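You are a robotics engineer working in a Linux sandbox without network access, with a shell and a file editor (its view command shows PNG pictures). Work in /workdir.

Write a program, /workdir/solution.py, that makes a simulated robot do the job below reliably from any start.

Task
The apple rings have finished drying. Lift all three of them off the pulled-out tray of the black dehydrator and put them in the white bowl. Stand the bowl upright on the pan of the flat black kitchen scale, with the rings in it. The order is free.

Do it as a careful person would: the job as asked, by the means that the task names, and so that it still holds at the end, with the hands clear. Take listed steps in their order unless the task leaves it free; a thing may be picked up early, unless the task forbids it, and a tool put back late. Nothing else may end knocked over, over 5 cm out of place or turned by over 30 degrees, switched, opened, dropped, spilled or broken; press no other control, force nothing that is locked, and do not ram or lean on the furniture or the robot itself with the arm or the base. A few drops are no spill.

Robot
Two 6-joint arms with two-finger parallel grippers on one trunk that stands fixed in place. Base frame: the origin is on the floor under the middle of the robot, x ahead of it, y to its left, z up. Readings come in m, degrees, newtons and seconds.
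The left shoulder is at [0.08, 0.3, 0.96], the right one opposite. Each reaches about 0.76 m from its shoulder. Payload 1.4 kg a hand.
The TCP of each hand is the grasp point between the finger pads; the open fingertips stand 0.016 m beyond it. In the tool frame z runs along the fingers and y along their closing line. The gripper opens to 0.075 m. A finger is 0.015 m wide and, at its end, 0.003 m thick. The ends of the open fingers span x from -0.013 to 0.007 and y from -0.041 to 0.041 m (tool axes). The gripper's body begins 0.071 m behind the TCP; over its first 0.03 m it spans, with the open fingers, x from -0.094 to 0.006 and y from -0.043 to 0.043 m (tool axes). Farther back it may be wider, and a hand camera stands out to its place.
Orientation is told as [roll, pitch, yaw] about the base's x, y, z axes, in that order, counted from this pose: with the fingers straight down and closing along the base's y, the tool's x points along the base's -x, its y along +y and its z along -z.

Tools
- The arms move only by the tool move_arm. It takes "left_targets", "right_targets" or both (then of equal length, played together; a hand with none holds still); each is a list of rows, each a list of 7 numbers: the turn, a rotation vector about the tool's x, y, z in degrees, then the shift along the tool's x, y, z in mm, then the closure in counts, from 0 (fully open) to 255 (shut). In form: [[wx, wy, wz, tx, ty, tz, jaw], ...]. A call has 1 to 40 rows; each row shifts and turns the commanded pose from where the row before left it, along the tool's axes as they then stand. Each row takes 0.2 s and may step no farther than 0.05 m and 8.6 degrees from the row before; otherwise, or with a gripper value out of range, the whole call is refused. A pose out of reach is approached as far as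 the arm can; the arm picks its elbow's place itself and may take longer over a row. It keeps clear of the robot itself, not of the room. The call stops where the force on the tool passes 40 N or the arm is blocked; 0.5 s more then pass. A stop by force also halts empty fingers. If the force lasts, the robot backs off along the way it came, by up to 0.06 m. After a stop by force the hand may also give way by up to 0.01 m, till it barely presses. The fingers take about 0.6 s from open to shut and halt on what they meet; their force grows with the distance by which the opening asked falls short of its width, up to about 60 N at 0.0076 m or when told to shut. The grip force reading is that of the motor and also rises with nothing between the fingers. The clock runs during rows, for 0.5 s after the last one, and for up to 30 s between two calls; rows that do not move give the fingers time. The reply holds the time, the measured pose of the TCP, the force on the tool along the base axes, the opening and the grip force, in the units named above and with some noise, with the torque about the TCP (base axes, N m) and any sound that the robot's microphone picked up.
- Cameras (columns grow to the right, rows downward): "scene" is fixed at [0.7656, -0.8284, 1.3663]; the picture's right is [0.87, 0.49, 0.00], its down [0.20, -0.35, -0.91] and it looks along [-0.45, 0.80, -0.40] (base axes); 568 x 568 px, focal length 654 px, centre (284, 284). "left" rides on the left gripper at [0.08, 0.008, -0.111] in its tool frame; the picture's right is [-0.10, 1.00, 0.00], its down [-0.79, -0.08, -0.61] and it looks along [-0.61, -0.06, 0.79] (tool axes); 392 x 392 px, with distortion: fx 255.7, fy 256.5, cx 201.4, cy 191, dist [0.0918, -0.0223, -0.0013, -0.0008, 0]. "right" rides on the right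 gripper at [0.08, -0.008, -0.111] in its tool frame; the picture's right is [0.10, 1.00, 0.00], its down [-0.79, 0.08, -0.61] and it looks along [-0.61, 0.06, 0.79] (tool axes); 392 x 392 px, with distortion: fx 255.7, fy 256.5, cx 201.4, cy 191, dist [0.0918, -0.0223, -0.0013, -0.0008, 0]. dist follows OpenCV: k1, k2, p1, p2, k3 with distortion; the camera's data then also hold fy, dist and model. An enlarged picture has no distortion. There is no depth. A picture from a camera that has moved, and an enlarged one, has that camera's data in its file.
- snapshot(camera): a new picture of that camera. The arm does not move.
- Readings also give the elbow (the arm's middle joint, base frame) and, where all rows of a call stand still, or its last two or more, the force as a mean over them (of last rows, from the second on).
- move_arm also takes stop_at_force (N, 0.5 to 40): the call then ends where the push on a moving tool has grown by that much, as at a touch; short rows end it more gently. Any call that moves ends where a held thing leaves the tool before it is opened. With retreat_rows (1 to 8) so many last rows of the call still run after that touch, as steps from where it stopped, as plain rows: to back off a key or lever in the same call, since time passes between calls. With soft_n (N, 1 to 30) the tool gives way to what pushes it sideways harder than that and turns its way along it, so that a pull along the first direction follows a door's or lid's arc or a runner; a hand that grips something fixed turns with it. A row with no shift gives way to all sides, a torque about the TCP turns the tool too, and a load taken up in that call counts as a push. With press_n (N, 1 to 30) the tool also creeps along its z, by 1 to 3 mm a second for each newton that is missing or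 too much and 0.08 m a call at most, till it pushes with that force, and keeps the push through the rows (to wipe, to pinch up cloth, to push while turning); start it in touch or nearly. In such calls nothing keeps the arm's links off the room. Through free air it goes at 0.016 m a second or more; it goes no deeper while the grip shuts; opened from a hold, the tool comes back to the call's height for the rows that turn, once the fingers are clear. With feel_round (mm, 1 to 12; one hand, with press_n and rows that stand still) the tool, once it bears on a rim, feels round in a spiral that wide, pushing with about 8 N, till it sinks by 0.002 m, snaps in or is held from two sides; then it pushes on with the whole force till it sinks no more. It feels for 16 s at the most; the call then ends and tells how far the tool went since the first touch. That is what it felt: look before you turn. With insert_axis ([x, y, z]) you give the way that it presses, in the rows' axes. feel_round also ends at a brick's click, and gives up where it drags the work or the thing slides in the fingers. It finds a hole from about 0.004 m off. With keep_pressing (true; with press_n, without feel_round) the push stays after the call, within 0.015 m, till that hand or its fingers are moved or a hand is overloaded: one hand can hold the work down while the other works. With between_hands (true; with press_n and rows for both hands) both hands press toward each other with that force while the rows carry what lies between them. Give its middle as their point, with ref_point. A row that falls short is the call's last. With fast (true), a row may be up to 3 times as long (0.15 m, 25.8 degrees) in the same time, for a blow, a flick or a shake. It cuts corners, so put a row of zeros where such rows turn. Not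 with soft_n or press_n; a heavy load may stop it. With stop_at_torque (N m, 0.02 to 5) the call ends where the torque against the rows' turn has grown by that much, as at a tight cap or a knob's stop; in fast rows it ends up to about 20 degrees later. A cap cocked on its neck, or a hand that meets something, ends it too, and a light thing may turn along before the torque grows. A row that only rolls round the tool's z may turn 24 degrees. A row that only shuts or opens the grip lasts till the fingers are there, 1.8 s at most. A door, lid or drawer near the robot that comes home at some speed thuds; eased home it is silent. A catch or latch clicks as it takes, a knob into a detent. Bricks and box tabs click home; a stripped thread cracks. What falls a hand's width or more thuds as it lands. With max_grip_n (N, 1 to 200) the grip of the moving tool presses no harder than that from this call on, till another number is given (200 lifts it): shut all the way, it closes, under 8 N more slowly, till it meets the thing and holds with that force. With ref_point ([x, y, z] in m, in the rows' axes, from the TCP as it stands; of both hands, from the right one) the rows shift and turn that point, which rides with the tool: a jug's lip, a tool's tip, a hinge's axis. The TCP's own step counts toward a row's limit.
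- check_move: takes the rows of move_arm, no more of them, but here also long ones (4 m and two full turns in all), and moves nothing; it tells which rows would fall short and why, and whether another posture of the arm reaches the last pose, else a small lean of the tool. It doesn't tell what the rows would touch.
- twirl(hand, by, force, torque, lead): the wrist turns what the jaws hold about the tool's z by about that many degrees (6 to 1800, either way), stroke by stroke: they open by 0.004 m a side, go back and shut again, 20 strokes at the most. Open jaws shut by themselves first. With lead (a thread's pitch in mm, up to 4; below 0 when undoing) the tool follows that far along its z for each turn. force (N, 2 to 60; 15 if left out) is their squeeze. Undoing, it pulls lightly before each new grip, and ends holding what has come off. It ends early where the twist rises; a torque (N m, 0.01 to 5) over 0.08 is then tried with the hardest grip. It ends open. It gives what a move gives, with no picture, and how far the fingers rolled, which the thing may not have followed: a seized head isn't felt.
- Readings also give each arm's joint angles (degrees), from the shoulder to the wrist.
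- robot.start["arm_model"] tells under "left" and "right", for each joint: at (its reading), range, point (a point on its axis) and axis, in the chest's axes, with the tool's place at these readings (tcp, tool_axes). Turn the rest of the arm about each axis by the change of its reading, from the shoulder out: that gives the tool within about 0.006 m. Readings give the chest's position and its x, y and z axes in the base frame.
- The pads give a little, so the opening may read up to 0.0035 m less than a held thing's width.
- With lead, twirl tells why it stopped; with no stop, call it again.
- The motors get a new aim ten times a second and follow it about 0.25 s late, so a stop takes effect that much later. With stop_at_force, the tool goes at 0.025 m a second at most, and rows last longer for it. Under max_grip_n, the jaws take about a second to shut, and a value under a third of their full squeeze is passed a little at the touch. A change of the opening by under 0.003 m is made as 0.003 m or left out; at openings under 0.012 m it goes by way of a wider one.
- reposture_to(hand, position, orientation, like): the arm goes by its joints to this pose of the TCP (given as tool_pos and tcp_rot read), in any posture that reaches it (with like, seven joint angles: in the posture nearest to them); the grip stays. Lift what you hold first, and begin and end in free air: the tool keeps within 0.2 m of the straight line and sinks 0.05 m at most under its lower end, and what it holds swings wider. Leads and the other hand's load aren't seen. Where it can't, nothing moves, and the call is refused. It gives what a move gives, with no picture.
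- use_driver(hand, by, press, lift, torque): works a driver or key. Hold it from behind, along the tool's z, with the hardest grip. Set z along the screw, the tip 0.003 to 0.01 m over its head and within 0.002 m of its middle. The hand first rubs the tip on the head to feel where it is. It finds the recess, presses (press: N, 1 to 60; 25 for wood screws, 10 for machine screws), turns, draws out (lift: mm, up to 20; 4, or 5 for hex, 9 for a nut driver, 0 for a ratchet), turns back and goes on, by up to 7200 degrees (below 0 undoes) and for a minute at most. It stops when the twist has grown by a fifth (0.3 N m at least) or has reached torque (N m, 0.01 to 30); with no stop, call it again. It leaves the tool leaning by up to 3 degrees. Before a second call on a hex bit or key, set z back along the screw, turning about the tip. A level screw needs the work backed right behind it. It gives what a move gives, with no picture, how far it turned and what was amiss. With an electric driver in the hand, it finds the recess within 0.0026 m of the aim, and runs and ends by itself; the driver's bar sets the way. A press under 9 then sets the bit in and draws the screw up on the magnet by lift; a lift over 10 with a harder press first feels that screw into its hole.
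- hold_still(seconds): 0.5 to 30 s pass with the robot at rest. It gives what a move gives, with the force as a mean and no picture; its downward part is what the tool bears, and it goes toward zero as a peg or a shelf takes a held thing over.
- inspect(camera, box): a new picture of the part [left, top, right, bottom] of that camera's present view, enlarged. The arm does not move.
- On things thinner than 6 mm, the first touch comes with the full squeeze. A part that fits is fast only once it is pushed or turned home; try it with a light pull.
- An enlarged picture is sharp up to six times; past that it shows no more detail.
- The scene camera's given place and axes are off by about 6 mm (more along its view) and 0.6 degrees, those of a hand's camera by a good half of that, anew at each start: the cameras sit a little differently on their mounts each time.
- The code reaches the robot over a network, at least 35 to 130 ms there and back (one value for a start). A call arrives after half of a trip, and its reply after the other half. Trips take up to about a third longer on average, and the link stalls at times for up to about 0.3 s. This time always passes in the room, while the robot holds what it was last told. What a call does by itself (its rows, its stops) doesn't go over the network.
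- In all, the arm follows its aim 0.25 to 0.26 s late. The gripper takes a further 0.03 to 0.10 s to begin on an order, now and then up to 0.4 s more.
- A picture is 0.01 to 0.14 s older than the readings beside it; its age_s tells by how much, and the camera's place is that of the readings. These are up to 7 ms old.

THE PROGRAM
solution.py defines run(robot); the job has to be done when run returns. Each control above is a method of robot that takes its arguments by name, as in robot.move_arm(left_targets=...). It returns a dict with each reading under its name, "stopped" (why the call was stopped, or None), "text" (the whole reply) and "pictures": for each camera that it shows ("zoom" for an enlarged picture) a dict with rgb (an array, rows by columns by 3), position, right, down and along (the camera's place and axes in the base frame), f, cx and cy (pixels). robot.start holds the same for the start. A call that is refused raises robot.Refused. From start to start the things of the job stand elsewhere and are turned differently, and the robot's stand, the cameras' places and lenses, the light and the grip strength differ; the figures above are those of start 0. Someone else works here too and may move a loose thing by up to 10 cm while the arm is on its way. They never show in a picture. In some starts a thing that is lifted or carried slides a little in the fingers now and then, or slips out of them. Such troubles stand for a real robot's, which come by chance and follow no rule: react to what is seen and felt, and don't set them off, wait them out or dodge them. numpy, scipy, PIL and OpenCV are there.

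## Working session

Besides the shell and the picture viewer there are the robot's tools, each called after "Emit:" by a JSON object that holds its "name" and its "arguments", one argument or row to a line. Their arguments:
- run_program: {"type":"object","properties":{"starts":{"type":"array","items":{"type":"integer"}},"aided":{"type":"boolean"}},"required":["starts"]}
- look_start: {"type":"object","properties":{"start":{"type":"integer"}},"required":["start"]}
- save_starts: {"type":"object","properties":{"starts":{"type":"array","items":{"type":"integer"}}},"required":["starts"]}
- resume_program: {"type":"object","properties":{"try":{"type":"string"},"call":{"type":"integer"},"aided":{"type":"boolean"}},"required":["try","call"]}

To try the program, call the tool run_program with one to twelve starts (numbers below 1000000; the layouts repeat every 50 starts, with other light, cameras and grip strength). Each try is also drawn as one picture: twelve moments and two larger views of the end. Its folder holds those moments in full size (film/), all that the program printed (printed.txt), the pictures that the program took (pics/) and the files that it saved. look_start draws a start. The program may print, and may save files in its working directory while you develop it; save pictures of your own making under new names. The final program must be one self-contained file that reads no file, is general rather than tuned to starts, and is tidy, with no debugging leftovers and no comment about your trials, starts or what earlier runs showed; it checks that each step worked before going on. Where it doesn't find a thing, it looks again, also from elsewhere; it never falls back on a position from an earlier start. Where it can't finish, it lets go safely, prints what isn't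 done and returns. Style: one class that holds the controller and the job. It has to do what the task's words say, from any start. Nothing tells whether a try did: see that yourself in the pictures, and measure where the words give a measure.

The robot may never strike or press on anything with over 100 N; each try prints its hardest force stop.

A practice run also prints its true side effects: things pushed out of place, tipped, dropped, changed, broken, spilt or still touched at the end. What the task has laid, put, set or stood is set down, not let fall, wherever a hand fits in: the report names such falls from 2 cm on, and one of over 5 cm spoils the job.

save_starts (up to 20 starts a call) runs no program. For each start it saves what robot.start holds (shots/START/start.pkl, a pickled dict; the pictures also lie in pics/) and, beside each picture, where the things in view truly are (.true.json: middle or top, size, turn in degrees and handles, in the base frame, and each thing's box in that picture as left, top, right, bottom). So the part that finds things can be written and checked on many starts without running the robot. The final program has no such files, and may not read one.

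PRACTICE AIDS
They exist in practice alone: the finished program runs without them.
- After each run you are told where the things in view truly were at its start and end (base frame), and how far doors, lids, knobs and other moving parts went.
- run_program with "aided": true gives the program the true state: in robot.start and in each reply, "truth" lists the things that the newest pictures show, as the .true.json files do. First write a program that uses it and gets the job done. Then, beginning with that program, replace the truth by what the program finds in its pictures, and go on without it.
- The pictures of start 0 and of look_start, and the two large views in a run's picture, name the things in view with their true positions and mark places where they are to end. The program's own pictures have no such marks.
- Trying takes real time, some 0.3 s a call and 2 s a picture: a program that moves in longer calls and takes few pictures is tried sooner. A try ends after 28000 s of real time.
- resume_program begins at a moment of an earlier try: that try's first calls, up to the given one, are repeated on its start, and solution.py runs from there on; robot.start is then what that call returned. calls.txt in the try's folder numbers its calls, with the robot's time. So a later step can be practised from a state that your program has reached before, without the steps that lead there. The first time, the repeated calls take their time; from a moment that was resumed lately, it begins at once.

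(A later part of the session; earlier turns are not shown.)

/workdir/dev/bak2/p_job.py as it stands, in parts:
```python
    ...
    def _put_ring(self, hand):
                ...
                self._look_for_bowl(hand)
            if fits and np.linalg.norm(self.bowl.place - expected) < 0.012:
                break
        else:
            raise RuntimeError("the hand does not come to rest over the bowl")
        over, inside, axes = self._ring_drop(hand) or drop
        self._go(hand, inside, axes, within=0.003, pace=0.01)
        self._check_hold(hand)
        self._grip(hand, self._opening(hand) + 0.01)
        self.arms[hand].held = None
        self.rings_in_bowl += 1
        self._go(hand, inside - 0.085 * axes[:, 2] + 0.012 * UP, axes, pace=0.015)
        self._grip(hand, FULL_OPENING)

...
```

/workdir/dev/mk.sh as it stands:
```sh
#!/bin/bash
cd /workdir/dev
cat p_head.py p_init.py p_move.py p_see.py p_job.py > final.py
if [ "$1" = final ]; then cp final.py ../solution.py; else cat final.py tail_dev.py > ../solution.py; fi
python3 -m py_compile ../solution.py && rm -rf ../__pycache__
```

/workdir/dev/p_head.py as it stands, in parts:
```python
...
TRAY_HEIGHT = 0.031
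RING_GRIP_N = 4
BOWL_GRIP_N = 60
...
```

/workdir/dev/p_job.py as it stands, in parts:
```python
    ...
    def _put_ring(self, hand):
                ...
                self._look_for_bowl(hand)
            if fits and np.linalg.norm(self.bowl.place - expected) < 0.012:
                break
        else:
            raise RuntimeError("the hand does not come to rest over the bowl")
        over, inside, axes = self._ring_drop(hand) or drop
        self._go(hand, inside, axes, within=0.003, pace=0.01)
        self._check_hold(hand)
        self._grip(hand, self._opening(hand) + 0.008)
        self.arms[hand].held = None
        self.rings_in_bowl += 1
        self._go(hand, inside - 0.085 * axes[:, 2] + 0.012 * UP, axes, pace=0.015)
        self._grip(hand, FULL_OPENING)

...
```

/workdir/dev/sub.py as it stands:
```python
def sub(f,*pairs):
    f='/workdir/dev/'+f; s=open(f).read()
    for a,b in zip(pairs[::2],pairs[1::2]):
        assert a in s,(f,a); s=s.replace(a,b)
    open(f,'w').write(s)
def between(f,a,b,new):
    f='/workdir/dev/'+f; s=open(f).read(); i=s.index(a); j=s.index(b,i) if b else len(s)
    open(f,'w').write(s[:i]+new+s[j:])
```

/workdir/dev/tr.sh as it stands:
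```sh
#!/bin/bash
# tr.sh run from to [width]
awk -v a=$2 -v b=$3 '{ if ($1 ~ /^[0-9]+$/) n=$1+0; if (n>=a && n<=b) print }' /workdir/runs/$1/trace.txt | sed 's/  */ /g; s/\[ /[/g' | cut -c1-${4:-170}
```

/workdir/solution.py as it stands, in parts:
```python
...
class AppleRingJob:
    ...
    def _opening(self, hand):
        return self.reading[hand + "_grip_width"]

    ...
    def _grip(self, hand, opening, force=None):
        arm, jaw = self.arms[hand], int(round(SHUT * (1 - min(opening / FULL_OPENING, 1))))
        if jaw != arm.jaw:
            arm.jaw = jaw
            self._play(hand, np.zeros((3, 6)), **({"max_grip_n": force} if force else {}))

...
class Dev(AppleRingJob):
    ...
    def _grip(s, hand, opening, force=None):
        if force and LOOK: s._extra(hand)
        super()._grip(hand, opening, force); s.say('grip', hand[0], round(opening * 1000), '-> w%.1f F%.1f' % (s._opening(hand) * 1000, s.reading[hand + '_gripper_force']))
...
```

Emit:
{"name": "run_program", "arguments": {
  "starts": [119,84,103,214,110,100,206,217],
  "aided": true
}}

```text
start 119: the program ran to its end; ended at 1043 s after 835 calls; force stops 0; side effects: apple ring broken; apple ring broken; apple ring broken; picture: runs/021_start119/film.png
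truly, at the start (base frame, m): apple ring middle [0.59, 0.145, 0.931], turned -90.0 degrees; apple ring middle [0.59, 0.25, 0.931], turned -90.0 degrees; apple ring middle [0.575, 0.06, 0.931], turned -90.0 degrees; used dish middle [0.591, -0.143, 0.944], turned -95.0 degrees; kitchen scale pan top [0.598, -0.33, 0.928], turned -90.0 degrees; kitchen scale tare button middle [0.494, -0.385, 0.929], slid to -0.0 (shut 0.0, open 0.002); kitchen scale middle [0.58, -0.33, 0.919], turned -90.0 degrees; top left unit drawer middle [0.658, 0.38, 0.781], slid to 0.0 (shut 0.0, open 0.475); bottom drying tray middle [0.707, 0.15, 0.931], turned -180.0 degrees; second left unit drawer middle [0.658, 0.38, 0.637], slid to -0.0 (shut 0.0, open 0.475)
truly, at the end (base frame, m): apple ring middle [0.593, 0.148, 0.931], turned -86.0 degrees; apple ring middle [0.592, 0.254, 0.931], turned -85.0 degrees; apple ring middle [0.576, 0.063, 0.931], turned -91.0 degrees; used dish middle [0.611, -0.333, 0.962], turned -129.0 degrees; kitchen scale pan top [0.598, -0.33, 0.928], turned -90.0 degrees; kitchen scale tare button middle [0.494, -0.385, 0.929], slid to -0.0 (shut 0.0, open 0.002); kitchen scale middle [0.58, -0.33, 0.919], turned -90.0 degrees; bottom drying tray middle [0.704, 0.151, 0.931], turned 179.0 degrees
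truly, parts that move: kitchen scale tare button slides from 0 (shut) to 2 (open) mm: -0 at the start, -0 to -0 on the way, -0 at the end; top left unit drawer slides from 0 (shut) to 475 (open) mm: 0 at the start, 0 to 0 on the way, 0 at the end; second left unit drawer slides from 0 (shut) to 475 (open) mm: -0 at the start, -0 to -0 on the way, -0 at the end; dehydrator door turns from 0 (shut) to 192 (open) degrees: 192 at the start, 192 to 192 on the way, 192 at the end
Trying again, as the ring is not between the fingers.
Trying again, as the ring is not between the fingers.
Trying again, as the ring is not between the fingers.
Trying again, as a ring is not where it was seen.
Trying again, as a ring is not where it was seen.
Trying again, as the fingers did not come down round the ring.
Trying again, as a ring is not where it was seen.
Trying again, as a ring is not where it was seen.
Trying again, as a ring is not where it was seen.
Trying again, as a ring is not where it was seen.
Trying again, as a ring is not where it was seen.
Trying again, as a ring is not where it was seen.
Trying again, as a ring is not where it was seen.
Trying again, as a ring is not where it was seen.
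Trying again, as the left hand cannot get at a ring.
Not done: 1 of the rings could not be put in the bowl.
calls 835 pics 126 t 1043.4 cal [True, True]

start 84: the program ran to its end; ended at 1368 s after 801 calls; force stops 0; side effects: apple ring broken; apple ring broken; apple ring broken; picture: runs/021_start84/film.png
truly, at the start (base frame, m): apple ring middle [0.54, 0.195, 0.931], turned -90.0 degrees; apple ring middle [0.54, 0.3, 0.931], turned -90.0 degrees; apple ring middle [0.525, 0.11, 0.931], turned -90.0 degrees; used dish middle [0.516, -0.104, 0.944], turned -92.0 degrees; kitchen scale pan top [0.548, -0.28, 0.928], turned -90.0 degrees; kitchen scale tare button middle [0.444, -0.335, 0.929], slid to -0.0 (shut 0.0, open 0.002); kitchen scale middle [0.53, -0.28, 0.919], turned -90.0 degrees; top left unit drawer middle [0.608, 0.43, 0.781], slid to 0.0 (shut 0.0, open 0.475); bottom drying tray middle [0.657, 0.2, 0.931], turned -180.0 degrees; second left unit drawer middle [0.608, 0.43, 0.637], slid to -0.0 (shut 0.0, open 0.475); right middle cupboard door middle [0.409, -0.495, 0.511], turned to 0.0 degrees (shut 0.0, open 108.0)
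truly, at the end (base frame, m): apple ring middle [0.559, 0.189, 0.932], turned -87.0 degrees; used dish top [0.463, -0.076, 0.918], turned -100.0 degrees; apple ring middle [0.557, 0.298, 0.932], turned -89.0 degrees; apple ring middle [0.543, 0.103, 0.932], turned -95.0 degrees; used dish middle [0.463, -0.076, 0.944], turned -100.0 degrees; kitchen scale pan top [0.548, -0.28, 0.928], turned -90.0 degrees; kitchen scale tare button middle [0.444, -0.335, 0.929], slid to -0.0 (shut 0.0, open 0.002); kitchen scale middle [0.53, -0.28, 0.919], turned -90.0 degrees; bottom drying tray middle [0.672, 0.197, 0.932], turned -180.0 degrees
truly, parts that move: kitchen scale tare button slides from 0 (shut) to 2 (open) mm: -0 at the start, -0 to -0 on the way, -0 at the end; top left unit drawer slides from 0 (shut) to 475 (open) mm: 0 at the start, 0 to 0 on the way, 0 at the end; second left unit drawer slides from 0 (shut) to 475 (open) mm: -0 at the start, -0 to -0 on the way, -0 at the end; right middle cupboard door turns from 0 (shut) to 108 (open) degrees: 0 at the start, 0 to 0 on the way, 0 at the end; dehydrator door turns from 0 (shut) to 192 (open) degrees: 192 at the start, 192 to 192 on the way, 192 at the end; dehydrator timer dial turns from 0 (shut) to 270 (open) degrees: 0 at the start, 0 to 0 on the way, 0 at the end
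Trying again, as the ring is not between the fingers.
Trying again, as the ring is not between the fingers.
Trying again, as the ring is not between the fingers.
Trying again, as a ring is not where it was seen.
Trying again, as a ring is not where it was seen.
Trying again, as a ring is not where it was seen.
Trying again, as a ring is not where it was seen.
Trying again, as a ring is not where it was seen.
Trying again, as a ring is not where it was seen.
Trying again, as a ring is not where it was seen.
Trying again, as a ring is not where it was seen.
Trying again, as a ring is not where it was seen.
Trying again, as a ring is not where it was seen.
Trying again, as a ring is not where it was seen.
Trying again, as a ring is not where it was seen.
Trying again, as a ring is not where it was seen.
Trying again, as a ring is not where it was seen.
Trying again, as a ring is not where it was seen.
Trying again, as a ring is not where it was seen.
Trying again, as a ring is not where it was seen.
Trying again, as a ring is not where it was seen.
Trying again, as a ring is not where it was seen.
Trying again, as a ring is not where it was seen.
Trying again, as the left hand cannot get at a ring.
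Not done: 1 of the rings could not be put in the bowl.
Not done: the bowl does not stand on the scale's pan.
calls 801 pics 148 t 1368.1 cal [True, True]

start 103: the program ran to its end; ended at 1030 s after 787 calls; force stops 1, the hardest at 40 N; side effects: apple ring broken; apple ring broken; apple ring broken; picture: runs/021_start103/film.png
truly, at the start (base frame, m): apple ring middle [0.54, 0.195, 0.931], turned -90.0 degrees; apple ring middle [0.54, 0.3, 0.931], turned -90.0 degrees; apple ring middle [0.525, 0.11, 0.931], turned -90.0 degrees; used dish middle [0.481, -0.1, 0.944], turned 7.0 degrees; kitchen scale pan top [0.548, -0.28, 0.928], turned -90.0 degrees; kitchen scale tare button middle [0.444, -0.335, 0.929], slid to -0.0 (shut 0.0, open 0.002); kitchen scale middle [0.53, -0.28, 0.919], turned -90.0 degrees; top left unit drawer middle [0.608, 0.43, 0.781], slid to 0.0 (shut 0.0, open 0.475); bottom drying tray middle [0.657, 0.2, 0.931], turned -180.0 degrees; second left unit drawer middle [0.608, 0.43, 0.637], slid to -0.0 (shut 0.0, open 0.475); right middle cupboard door middle [0.409, -0.495, 0.511], turned to 0.0 degrees (shut 0.0, open 108.0)
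truly, at the end (base frame, m): apple ring middle [0.63, 0.175, 0.933], turned -89.0 degrees; used dish top [0.548, -0.279, 0.936], turned -33.0 degrees; apple ring middle [0.564, 0.3, 0.931], turned -88.0 degrees; apple ring middle [0.552, 0.109, 0.931], turned -90.0 degrees; used dish middle [0.548, -0.279, 0.962], turned -33.0 degrees; kitchen scale pan top [0.548, -0.28, 0.928], turned -90.0 degrees; kitchen scale tare button middle [0.444, -0.335, 0.929], slid to -0.0 (shut 0.0, open 0.002); kitchen scale middle [0.53, -0.28, 0.919], turned -90.0 degrees; bottom drying tray middle [0.681, 0.201, 0.931], turned -179.0 degrees
truly, parts that move: kitchen scale tare button slides from 0 (shut) to 2 (open) mm: -0 at the start, -0 to -0 on the way, -0 at the end; top left unit drawer slides from 0 (shut) to 475 (open) mm: 0 at the start, 0 to 0 on the way, 0 at the end; second left unit drawer slides from 0 (shut) to 475 (open) mm: -0 at the start, -0 to -0 on the way, -0 at the end; right middle cupboard door turns from 0 (shut) to 108 (open) degrees: 0 at the start, 0 to 0 on the way, 0 at the end; dehydrator door turns from 0 (shut) to 192 (open) degrees: 192 at the start, 192 to 192 on the way, 192 at the end
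Trying again, as the ring is not between the fingers.
Trying again, as the ring is not between the fingers.
Trying again, as a ring is not where it was seen.
Trying again, as the ring is not between the fingers.
Trying again, as the left arm stopped: stopped in row 2 (left hand): the force on the tool passed its limit at 40 N (the readings are from after the stop); the commanded pose is now the measured one.
Trying again, as the fingers did not come down round the ring.
Trying again, as a ring is not where it was seen.
Trying again, as the fingers did not come down round the ring.
Trying again, as a ring is not where it was seen.
Trying again, as a ring is not where it was seen.
Trying again, as a ring is not where it was seen.
Trying again, as a ring is not where it was seen.
Trying again, as a ring is not where it was seen.
Trying again, as the left hand cannot get at a ring.
Trying again, as a ring is not where it was seen.
Trying again, as a ring is not where it was seen.
Trying again, as the left hand cannot get at a ring.
Trying again, as the right hand cannot get at a ring.
Trying again, as the left hand cannot get at a ring.
Trying again, as a ring is not where it was seen.
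Trying again, as the left hand cannot get at a ring.
Trying again, as the right hand cannot get at a ring.
Not done: 3 of the rings could not be put in the bowl.
calls 787 pics 142 t 1029.5 cal [True, True]

start 214: the program ran to its end; ended at 746 s after 511 calls; force stops 1, the hardest at 40 N; side effects: apple ring broken; apple ring broken; apple ring broken; picture: runs/021_start214/film.png
truly, at the start (base frame, m): apple ring middle [0.54, 0.145, 0.931], turned -90.0 degrees; apple ring middle [0.54, 0.25, 0.931], turned -90.0 degrees; apple ring middle [0.525, 0.06, 0.931], turned -90.0 degrees; used dish middle [0.52, -0.153, 0.944], turned -88.0 degrees; kitchen scale pan top [0.548, -0.33, 0.928], turned -90.0 degrees; kitchen scale tare button middle [0.444, -0.385, 0.929], slid to -0.0 (shut 0.0, open 0.002); kitchen scale middle [0.53, -0.33, 0.919], turned -90.0 degrees; top left unit drawer middle [0.608, 0.38, 0.781], slid to 0.0 (shut 0.0, open 0.475); bottom drying tray middle [0.657, 0.15, 0.931], turned -180.0 degrees; second left unit drawer middle [0.608, 0.38, 0.637], slid to -0.0 (shut 0.0, open 0.475); cutting board middle [0.68, 0.525, 0.917], turned -87.0 degrees; left middle cupboard door middle [0.409, -0.095, 0.511], turned to 0.0 degrees (shut 0.0, open 108.0)
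truly, at the end (base frame, m): apple ring middle [0.592, 0.196, 0.932], turned -97.0 degrees; used dish top [0.558, -0.335, 0.936], turned -118.0 degrees; apple ring middle [0.597, 0.305, 0.932], turned -96.0 degrees; apple ring middle [0.551, 0.124, 0.931], turned -103.0 degrees; used dish middle [0.558, -0.335, 0.962], turned -118.0 degrees; kitchen scale pan top [0.548, -0.33, 0.928], turned -90.0 degrees; kitchen scale tare button middle [0.444, -0.385, 0.929], slid to -0.0 (shut 0.0, open 0.002); kitchen scale middle [0.53, -0.33, 0.919], turned -90.0 degrees; bottom drying tray middle [0.7, 0.19, 0.932], turned 172.0 degrees
truly, parts that move: kitchen scale tare button slides from 0 (shut) to 2 (open) mm: -0 at the start, -0 to -0 on the way, -0 at the end; top left unit drawer slides from 0 (shut) to 475 (open) mm: 0 at the start, 0 to 0 on the way, 0 at the end; second left unit drawer slides from 0 (shut) to 475 (open) mm: -0 at the start, -0 to -0 on the way, -0 at the end; left middle cupboard door turns from 0 (shut) to 108 (open) degrees: 0 at the start, 0 to 0 on the way, 0 at the end; dehydrator door turns from 0 (shut) to 192 (open) degrees: 192 at the start, 192 to 192 on the way, 192 at the end
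Trying again, as the ring is not between the fingers.
Trying again, as the ring is not between the fingers.
Trying again, as the ring is not between the fingers.
Trying again, as a ring is not where it was seen.
Trying again, as a ring is not where it was seen.
Trying again, as a ring is not where it was seen.
Trying again, as a ring is not where it was seen.
Trying again, as a ring is not where it was seen.
Trying again, as a ring is not where it was seen.
Trying again, as the left arm stopped: stopped in row 2 (left hand): the force on the tool passed its limit at 40 N (the readings are from after the stop); the commanded pose is now the measured one.
Trying again, as a ring is not where it was seen.
Trying again, as a ring is not where it was seen.
Trying again, as a ring is not where it was seen.
Trying again, as a ring is not where it was seen.
Trying again, as the fingers did not come down round the ring.
Trying again, as a ring is not where it was seen.
Trying again, as the fingers did not come down round the ring.
Trying again, as a ring is not where it was seen.
Trying again, as the left hand cannot get at a ring.
Trying again, as a ring is not where it was seen.
Not done: 1 of the rings could not be put in the bowl.
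calls 511 pics 103 t 746.5 cal [True, True]

start 110: the program ran to its end; ended at 1175 s after 892 calls; force stops 0; side effects: apple ring broken; apple ring broken; apple ring broken; picture: runs/021_start110/film.png
truly, at the start (base frame, m): apple ring middle [0.59, 0.145, 0.931], turned -90.0 degrees; apple ring middle [0.59, 0.25, 0.931], turned -90.0 degrees; apple ring middle [0.575, 0.06, 0.931], turned -90.0 degrees; used dish middle [0.545, -0.141, 0.944], turned -88.0 degrees; kitchen scale pan top [0.598, -0.33, 0.928], turned -90.0 degrees; kitchen scale tare button middle [0.494, -0.385, 0.929], slid to -0.0 (shut 0.0, open 0.002); kitchen scale middle [0.58, -0.33, 0.919], turned -90.0 degrees; top left unit drawer middle [0.658, 0.38, 0.781], slid to 0.0 (shut 0.0, open 0.475); bottom drying tray middle [0.707, 0.15, 0.931], turned -180.0 degrees; second left unit drawer middle [0.658, 0.38, 0.637], slid to -0.0 (shut 0.0, open 0.475)
truly, at the end (base frame, m): apple ring middle [0.599, 0.145, 0.932], turned -86.0 degrees; apple ring middle [0.594, 0.248, 0.931], turned -86.0 degrees; apple ring middle [0.586, 0.06, 0.931], turned -90.0 degrees; used dish middle [0.61, -0.332, 0.962], turned -131.0 degrees; kitchen scale pan top [0.598, -0.33, 0.928], turned -90.0 degrees; kitchen scale tare button middle [0.494, -0.385, 0.929], slid to -0.0 (shut 0.0, open 0.002); kitchen scale middle [0.58, -0.33, 0.919], turned -90.0 degrees
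truly, parts that move: kitchen scale tare button slides from 0 (shut) to 2 (open) mm: -0 at the start, -0 to -0 on the way, -0 at the end; top left unit drawer slides from 0 (shut) to 475 (open) mm: 0 at the start, 0 to 0 on the way, 0 at the end; second left unit drawer slides from 0 (shut) to 475 (open) mm: -0 at the start, -0 to -0 on the way, -0 at the end; dehydrator door turns from 0 (shut) to 192 (open) degrees: 192 at the start, 192 to 192 on the way, 192 at the end
Trying again, as the ring is not between the fingers.
Trying again, as a ring is not where it was seen.
Trying again, as the fingers did not come down round the ring.
Trying again, as the fingers did not come down round the ring.
Trying again, as the ring is not between the fingers.
Trying again, as the ring is not between the fingers.
Trying again, as a ring is not where it was seen.
Trying again, as the fingers did not come down round the ring.
Trying again, as a ring is not where it was seen.
Trying again, as a ring is not where it was seen.
Trying again, as the fingers did not come down round the ring.
Trying again, as the fingers did not come down round the ring.
Trying again, as the left hand cannot get at a ring.
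Trying again, as the right hand cannot get at a ring.
Trying again, as the bowl does not sit well in the fingers.
Trying again, as the left hand cannot get at a ring.
Trying again, as a ring is not where it was seen.
Trying again, as the right hand cannot get at a ring.
Trying again, as a ring is not where it was seen.
Trying again, as a ring is not where it was seen.
Trying again, as the left hand cannot get at a ring.
Not sure: no ring lies about, but only 0 were seen to go into the bowl.
calls 892 pics 160 t 1175.1 cal [True, True]

start 100: the program ran to its end; ended at 963 s after 555 calls; force stops 0; side effects: apple ring broken; apple ring broken; apple ring broken; picture: runs/021_start100/film.png
truly, at the start (base frame, m): apple ring middle [0.49, 0.145, 0.931], turned -90.0 degrees; apple ring middle [0.49, 0.25, 0.931], turned -90.0 degrees; apple ring middle [0.475, 0.06, 0.931], turned -90.0 degrees; used dish middle [0.503, -0.146, 0.944], turned 178.0 degrees; kitchen scale pan top [0.498, -0.33, 0.928], turned -90.0 degrees; kitchen scale tare button middle [0.394, -0.385, 0.929], slid to -0.0 (shut 0.0, open 0.002); kitchen scale middle [0.48, -0.33, 0.919], turned -90.0 degrees; bottom drying tray middle [0.607, 0.15, 0.931], turned -180.0 degrees; top left unit drawer middle [0.558, 0.38, 0.781], slid to 0.0 (shut 0.0, open 0.475); cutting board middle [0.63, 0.525, 0.917], turned -87.0 degrees; dehydrator door middle [0.647, 0.15, 1.243], turned to 192.0 degrees (shut 0.0, open 192.0)
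truly, at the end (base frame, m): apple ring middle [0.488, 0.15, 0.931], turned -88.0 degrees; apple ring middle [0.487, 0.253, 0.931], turned -85.0 degrees; apple ring middle [0.478, 0.06, 0.931], turned -97.0 degrees; used dish middle [0.411, -0.107, 0.944], turned 159.0 degrees; kitchen scale pan top [0.498, -0.33, 0.928], turned -90.0 degrees; kitchen scale tare button middle [0.394, -0.385, 0.929], slid to -0.0 (shut 0.0, open 0.002); kitchen scale middle [0.48, -0.33, 0.919], turned -90.0 degrees; bottom drying tray middle [0.605, 0.153, 0.931], turned -180.0 degrees; dehydrator door middle [0.647, 0.15, 1.243], turned to 192.0 degrees (shut 0.0, open 192.0); cutting board middle [0.63, 0.525, 0.917], turned -87.0 degrees
truly, parts that move: kitchen scale tare button slides from 0 (shut) to 2 (open) mm: -0 at the start, -0 to -0 on the way, -0 at the end; top left unit drawer slides from 0 (shut) to 475 (open) mm: 0 at the start, 0 to 0 on the way, 0 at the end; dehydrator door turns from 0 (shut) to 192 (open) degrees: 192 at the start, 192 to 192 on the way, 192 at the end; second left unit drawer slides from 0 (shut) to 475 (open) mm: -0 at the start, -0 to -0 on the way, -0 at the end
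Trying again, as the ring is not between the fingers.
Trying again, as the ring is not between the fingers.
Trying again, as the ring is not between the fingers.
Trying again, as a ring is not where it was seen.
Trying again, as a ring is not where it was seen.
Trying again, as a ring is not where it was seen.
Trying again, as a ring is not where it was seen.
Trying again, as a ring is not where it was seen.
Trying again, as a ring is not where it was seen.
Trying again, as a ring is not where it was seen.
Trying again, as a ring is not where it was seen.
Trying again, as a ring is not where it was seen.
Trying again, as a ring is not where it was seen.
Trying again, as a ring is not where it was seen.
Trying again, as the left arm stopped: stopped in row 2 (left hand): the arm was blocked (forearm on something outside); the commanded pose is now the measured one.
Trying again, as the left hand cannot get at a ring.
Trying again, as a ring is not where it was seen.
Trying again, as the left hand cannot get at a ring.
Trying again, as the left hand cannot get at a ring.
Trying again, as a ring is not where it was seen.
Trying again, as the left hand cannot get at a ring.
Not done: 1 of the rings could not be put in the bowl.
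Not done: the bowl does not stand on the scale's pan.
calls 555 pics 124 t 962.6 cal [True, True]

start 206: the program ran to its end; ended at 1845 s after 791 calls; force stops 0; side effects: apple ring broken; apple ring broken; apple ring broken; picture: runs/021_start206/film.png
truly, at the start (base frame, m): apple ring middle [0.54, 0.195, 0.931], turned -90.0 degrees; used dish top [0.506, -0.098, 0.918], turned -86.0 degrees; apple ring middle [0.54, 0.3, 0.931], turned -90.0 degrees; apple ring middle [0.525, 0.11, 0.931], turned -90.0 degrees; used dish middle [0.506, -0.098, 0.944], turned -86.0 degrees; kitchen scale pan top [0.548, -0.28, 0.928], turned -90.0 degrees; kitchen scale tare button middle [0.444, -0.335, 0.929], slid to -0.0 (shut 0.0, open 0.002); kitchen scale middle [0.53, -0.28, 0.919], turned -90.0 degrees; top left unit drawer middle [0.608, 0.43, 0.781], slid to 0.0 (shut 0.0, open 0.475); bottom drying tray middle [0.657, 0.2, 0.931], turned -180.0 degrees; second left unit drawer middle [0.608, 0.43, 0.637], slid to -0.0 (shut 0.0, open 0.475); right middle cupboard door middle [0.409, -0.495, 0.511], turned to 0.0 degrees (shut 0.0, open 108.0)
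truly, at the end (base frame, m): apple ring middle [0.539, 0.195, 0.931], turned -87.0 degrees; used dish top [0.487, -0.016, 0.933], turned -142.0 degrees; apple ring middle [0.538, 0.295, 0.931], turned -86.0 degrees; used dish middle [0.487, -0.028, 0.956], turned -142.0 degrees; kitchen scale pan top [0.548, -0.28, 0.928], turned -90.0 degrees; kitchen scale tare button middle [0.444, -0.335, 0.929], slid to -0.0 (shut 0.0, open 0.002); kitchen scale middle [0.53, -0.28, 0.919], turned -90.0 degrees; bottom drying tray middle [0.654, 0.2, 0.931], turned -179.0 degrees; top left unit drawer middle [0.608, 0.43, 0.781], slid to 0.0 (shut 0.0, open 0.475); dehydrator door middle [0.697, 0.2, 1.243], turned to 192.0 degrees (shut 0.0, open 192.0)
truly, parts that move: kitchen scale tare button slides from 0 (shut) to 2 (open) mm: -0 at the start, -0 to -0 on the way, -0 at the end; top left unit drawer slides from 0 (shut) to 475 (open) mm: 0 at the start, 0 to 0 on the way, 0 at the end; second left unit drawer slides from 0 (shut) to 475 (open) mm: -0 at the start, -0 to -0 on the way, -0 at the end; right middle cupboard door turns from 0 (shut) to 108 (open) degrees: 0 at the start, 0 to 0 on the way, 0 at the end; dehydrator door turns from 0 (shut) to 192 (open) degrees: 192 at the start, 192 to 192 on the way, 192 at the end; dehydrator timer dial turns from 0 (shut) to 270 (open) degrees: 0 at the start, 0 to 0 on the way, 0 at the end
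Trying again, as the ring is not between the fingers.
Trying again, as the ring is not between the fingers.
Trying again, as the ring is not between the fingers.
Trying again, as the fingers did not come down round the ring.
Trying again, as a ring is not where it was seen.
Trying again, as the fingers did not come down round the ring.
Trying again, as a ring is not where it was seen.
Trying again, as the fingers did not come down round the ring.
Trying again, as a ring is not where it was seen.
Trying again, as a ring is not where it was seen.
Trying again, as the left hand cannot get at a ring.
Trying again, as the fingers did not come down round the ring.
Trying again, as the left hand cannot get at a ring.
Trying again, as the bowl does not sit well in the fingers.
Trying again, as the bowl is not to be seen.
Trying again, as the bowl is not to be seen.
Trying again, as the bowl is not to be seen.
Trying again, as the bowl is not to be seen.
Trying again, as the bowl is not to be seen.
Trying again, as the bowl is not to be seen.
Trying again, as the bowl is not to be seen.
Trying again, as the bowl is not to be seen.
Trying again, as the bowl is not to be seen.
Trying again, as the bowl is not to be seen.
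Trying again, as the bowl is not to be seen.
Trying again, as the bowl is not to be seen.
Trying again, as the bowl is not to be seen.
Not done: 1 of the rings could not be put in the bowl.
Not done: the bowl does not stand on the scale's pan.
calls 791 pics 256 t 1845.1 cal [True, True]

start 217: the program ran to its end; ended at 1065 s after 774 calls; force stops 0; side effects: apple ring broken; apple ring broken; apple ring broken; picture: runs/021_start217/film.png
truly, at the start (base frame, m): apple ring middle [0.59, 0.245, 0.931], turned -90.0 degrees; apple ring middle [0.59, 0.35, 0.931], turned -90.0 degrees; apple ring middle [0.575, 0.16, 0.931], turned -90.0 degrees; used dish middle [0.487, -0.039, 0.944], turned 94.0 degrees; kitchen scale pan top [0.598, -0.23, 0.928], turned -90.0 degrees; kitchen scale tare button middle [0.494, -0.285, 0.929], slid to -0.0 (shut 0.0, open 0.002); kitchen scale middle [0.58, -0.23, 0.919], turned -90.0 degrees; bottom drying tray middle [0.707, 0.25, 0.931], turned -180.0 degrees; top left unit drawer middle [0.658, 0.48, 0.781], slid to 0.0 (shut 0.0, open 0.475); right middle cupboard door middle [0.459, -0.445, 0.511], turned to 0.0 degrees (shut 0.0, open 108.0)
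truly, at the end (base frame, m): apple ring middle [0.59, 0.245, 0.931], turned -87.0 degrees; used dish top [0.609, -0.231, 0.936], turned 33.0 degrees; apple ring middle [0.591, 0.353, 0.931], turned -87.0 degrees; apple ring middle [0.577, 0.163, 0.931], turned -91.0 degrees; used dish middle [0.609, -0.231, 0.962], turned 33.0 degrees; kitchen scale pan top [0.598, -0.23, 0.928], turned -90.0 degrees; kitchen scale tare button middle [0.494, -0.285, 0.929], slid to -0.0 (shut 0.0, open 0.002); kitchen scale middle [0.58, -0.23, 0.919], turned -90.0 degrees; bottom drying tray middle [0.706, 0.249, 0.931], turned 180.0 degrees
truly, parts that move: kitchen scale tare button slides from 0 (shut) to 2 (open) mm: -0 at the start, -0 to -0 on the way, -0 at the end; top left unit drawer slides from 0 (shut) to 475 (open) mm: 0 at the start, 0 to 0 on the way, 0 at the end; right middle cupboard door turns from 0 (shut) to 108 (open) degrees: 0 at the start, 0 to 0 on the way, 0 at the end; dehydrator door turns from 0 (shut) to 192 (open) degrees: 192 at the start, 192 to 192 on the way, 192 at the end; second left unit drawer slides from 0 (shut) to 475 (open) mm: -0 at the start, -0 to -0 on the way, -0 at the end
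Trying again, as the ring is not between the fingers.
Trying again, as the fingers did not come down round the ring.
Trying again, as the fingers did not come down round the ring.
Trying again, as a ring is not where it was seen.
Trying again, as a ring is not where it was seen.
Trying again, as the left hand cannot get at a ring.
Trying again, as the ring is not between the fingers.
Trying again, as the left hand cannot get at a ring.
Trying again, as the ring is not between the fingers.
Trying again, as the left hand cannot get at a ring.
Trying again, as the left hand cannot get at a ring.
Trying again, as a ring is not where it was seen.
Trying again, as the left hand cannot get at a ring.
Trying again, as the left hand cannot get at a ring.
Trying again, as the left hand cannot get at a ring.
Trying again, as the left hand cannot get at a ring.
Not sure: no ring lies about, but only 0 were seen to go into the bowl.
calls 774 pics 166 t 1065.3 cal [True, True]
```

```bash
cd /workdir/dev && python3 - <<'EOF'
from sub import sub
sub('p_head.py',"RING_GRIP_N = 60","RING_GRIP_N = 4")
sub('p_job.py',"self._grip(hand, self._opening(hand) + 0.01)","self._grip(hand, self._opening(hand) + 0.008)")
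EOF
./mk.sh; grep -n "GRIP_N = " ../solution.py; cd /workdir
for r in 103 214 100; do n=$(grep '!! the left arm stopped' runs/021_start$r/trace.txt | head -1 | cut -d' ' -f1); echo "== $r"; dev/tr.sh 021_start$r $((n-9)) $n 175 | grep -v "TEXT\|grip . 75\|FIND . bowl ('true"; done; echo == 84;  dev/tr.sh 021_start84 10 75 150 | grep -v "TEXT\|grip . 75\|FIND . bowl ('true" | sed "s/('true.*//" | tail -32
```

```text
42:RING_GRIP_N = 4
43:BOWL_GRIP_N = 60
== 103
78 t106 go l [489. 112.3 1035. ] tilt25 n1 err [-4.1 1.7 1.7] 0.7deg trail [1.3 -1.8 -3.5] w75.2
79 t106 FIND l ring [656.4 185.3 894. ] s0.92 tilt[-6.9 13.2] e[49.4 9.3 -42. ];
85 t113 go l [645.3 201.6 1035. ] tilt43 n6 err [-37.4 6.5 -0. ] 0.1deg trail [1. 1.1 -5.4] w75.2
87 t115 go l [645.3 201.6 952.7] tilt43 n2 err [-1. 4.2 31.1] 2.3deg trail [0. 0. 0.] w75.2
87 t115 !! the left arm stopped: stopped in row 2 (left hand): the force on the tool passed its limit at 40 N (the readings are from after the stop); the commanded pose is now
87 t115 _CLEAR_HANDS
== 214
254 t383 go l [575.6 101.1 1035. ] tilt40 n6 err [-17.4 6.2 0.1] 0.2deg trail [-0.6 0.4 6.7] w75.0
260 t389 go l [686.1 195.5 1035. ] tilt42 n6 err [-9.2 23.9 -0.3] 5.3deg trail [-0. -1.7 -8.7] w75.0
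262 t391 go l [686.1 195.5 953. ] tilt42 n2 err [2.8 7.3 34.4] 3.1deg trail [0. 0. 0.] w75.0
262 t391 !! the left arm stopped: stopped in row 2 (left hand): the force on the tool passed its limit at 40 N (the readings are from after the stop); the commanded pose is no
262 t391 _CLEAR_HANDS
== 100
356 t592 go l [503.1 175.2 1035. ] tilt40 n1 err [4.9 -2. -3.5] 1.3deg trail [-1.9 -0.1 2.2] w75.0
357 t594 go l [503.1 175.2 982.7] tilt40 n1 err [-2.1 -0.3 -2.4] 0.3deg trail [0.3 0.2 4.7] w75.0
358 t594 FIND l ring [508.6 -2.8 907.4] s0.81 tilt[-13.6 -8.7] e[30.6 -62.8 -26.6];
358 t594 !! a ring is not where it was seen
358 t594 _CLEAR_HANDS
359 t599 go l [501. 174.9 1035. ] tilt39 n1 err [-0.2 0.4 -0.4] 0.3deg trail [0.5 -0.2 5.1] w75.0
360 t601 go l [300.1 300. 1055. ] tilt15 n1 err [2.2 -1.3 5. ] 1.0deg trail [-1.7 1.1 0.1] w75.0
360 t601 _PICK_RING left
361 t603 go l [461.9 19.2 1036.8] tilt25 n1 err [-1.5 2.3 3.3] 0.8deg trail [-0.2 -1.1 -3.3] w75.0
362 t603 FIND l ring [507.9 50.3 886.6] s0.72 tilt[1.6 41.2] e[29.9 -9.7 -47.4];
364 t612 go l [511.6 91.5 1035. ] tilt49 n2 err [-9.4 3.2 0.1] 0.4deg trail [2.2 0.5 -2.5] w75.0
365 t612 go l [511.6 91.5 928.8] tilt49 n1 err [-6.3 3.1 95.5] 0.3deg trail [0. 0. 0.] w75.0
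365 t612 !! the left arm stopped: stopped in row 2 (left hand): the arm was blocked (forearm on something outside); the commanded pose is now the measured one
365 t612 _CLEAR_HANDS
== 84
31 t41 FIND l ring [530.7 195.4 939.9] s0.97 tilt[0.6 1.3] e[-9.3 0.4 5.9];
32 t43 go l [525.9 200.6 1035. ] tilt38 n1 err [1.4 -2.5 -6.6] 1.6deg trail [-1.3 0.6 3.1] w74.9
33 t44 go l [525.9 200.6 1003.2] tilt38 n1 err [-1.3 -0.7 -0.7] 0.2deg trail [-0.1 1.2 3.8] w74.9
34 t44 FIND l ring [539.8 196.7 939.6] s0.97 tilt[0.2 -0.4] e[-0.2 1.7 5.6];
37 t47 go l [533.7 198.6 972.6] tilt38 n3 err [-0.4 -0.4 -2.9] 0.4deg trail [0.7 1.5 -0.6] w74.9
38 t47 FIND l ring [541.3 194.4 941.1] s0.96 tilt[0. -0.9] e[1.3 -0.6 7.1]; [571.3 57.2 913.7] s0.95 tilt[-10.2 -5.1] e[43.3 -51.8 -20.3];
40 t51 go l [535. 196.2 952.1] tilt38 n2 err [0.1 0.9 -0.5] 0.5deg trail [-0.8 -1.2 -6.9] w74.9
42 t53 grip l 0 -> w33.7 F47.4
42 t53 !! the ring is not between the fingers
42 t53 _CLEAR_HANDS
44 t58 grip l 54 -> w54.1 F0.1
46 t60 go l [537.5 197.2 1035. ] tilt39 n2 err [-0.8 -0.3 -2.5] 0.6deg trail [0.3 -1.7 7.3] w54.1
48 t64 go l [300. 300.1 1055. ] tilt15 n1 err [2.9 -3.7 8.5] 1.8deg trail [-2.6 2. -1.2] w74.9
48 t64 _PICK_RING left
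49 t66 go l [482.9 198.4 1069.9] tilt25 n1 err [-4.1 2.6 1.5] 1.0deg trail [1.4 -0.6 -2.7] w74.9
50 t66 FIND l ring [530.2 300.8 941.9] s0.95 tilt[0.5 0.9] e[-9.8 0.8 7.9];
51 t70 go l [524.9 305.1 1035. ] tilt38 n1 err [3.4 -1. -6.6] 1.2deg trail [-1.9 0.4 3.9] w74.9
52 t70 go l [524.9 305.1 1004.8] tilt38 n1 err [-1.6 -0.9 -1.7] 0.3deg trail [-0.3 1.3 5.6] w74.9
53 t70 FIND l ring [538.9 303.9 939.7] s0.97 tilt[-0.1 -0.5] e[-1.1 3.9 5.7];
55 t76 go l [532.5 305.6 972.6] tilt38 n2 err [-0.4 0.5 -1.4] 0.2deg trail [0.4 1.1 -6.1] w74.9
56 t76 FIND l ring [540.1 302.5 938.2] s0.95 tilt[0.7 -0.5] e[0.1 2.5 4.2]; [507. 221.8 951.4] s0.60 tilt[0.9 -5.6] e[-36. 25.8 17.4];
57 t80 go l [534.2 304.5 949.2] tilt38 n1 err [-0.2 0.9 1.5] 0.2deg trail [0.6 0.2 -7.5] w74.9
59 t82 grip l 0 -> w34.7 F47.5
59 t82 !! the ring is not between the fingers
59 t82 _CLEAR_HANDS
61 t87 grip l 55 -> w55.4 F0.0
62 t89 go l [535.2 304.4 1035. ] tilt38 n1 err [-1.9 1.2 -9.9] 1.2deg trail [1.3 -0. 2.4] w55.4
64 t92 go l [300. 300.1 1055. ] tilt15 n1 err [3.1 0.8 2.1] 0.5deg trail [-2. -0.3 -0.1] w74.9
64 t92 _PICK_RING left
65 t93 go l [493.9 293.8 1071.7] tilt20 n1 err [-4.6 1.2 2.3] 0.2deg trail [2.6 -1.6 -2.5] w74.9
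66 t93 FIND l ring [564.9 310.1 903.8] s0.93 tilt[-3.3 37.2] e[20.9 6.1 -30.2];
72 t111 go l [561.4 350.5 1035. ] tilt52 n6 err [-53.9 -5.5 1.8] 10.4deg trail [-2.2 -2.4 -0.1] w74.9
```

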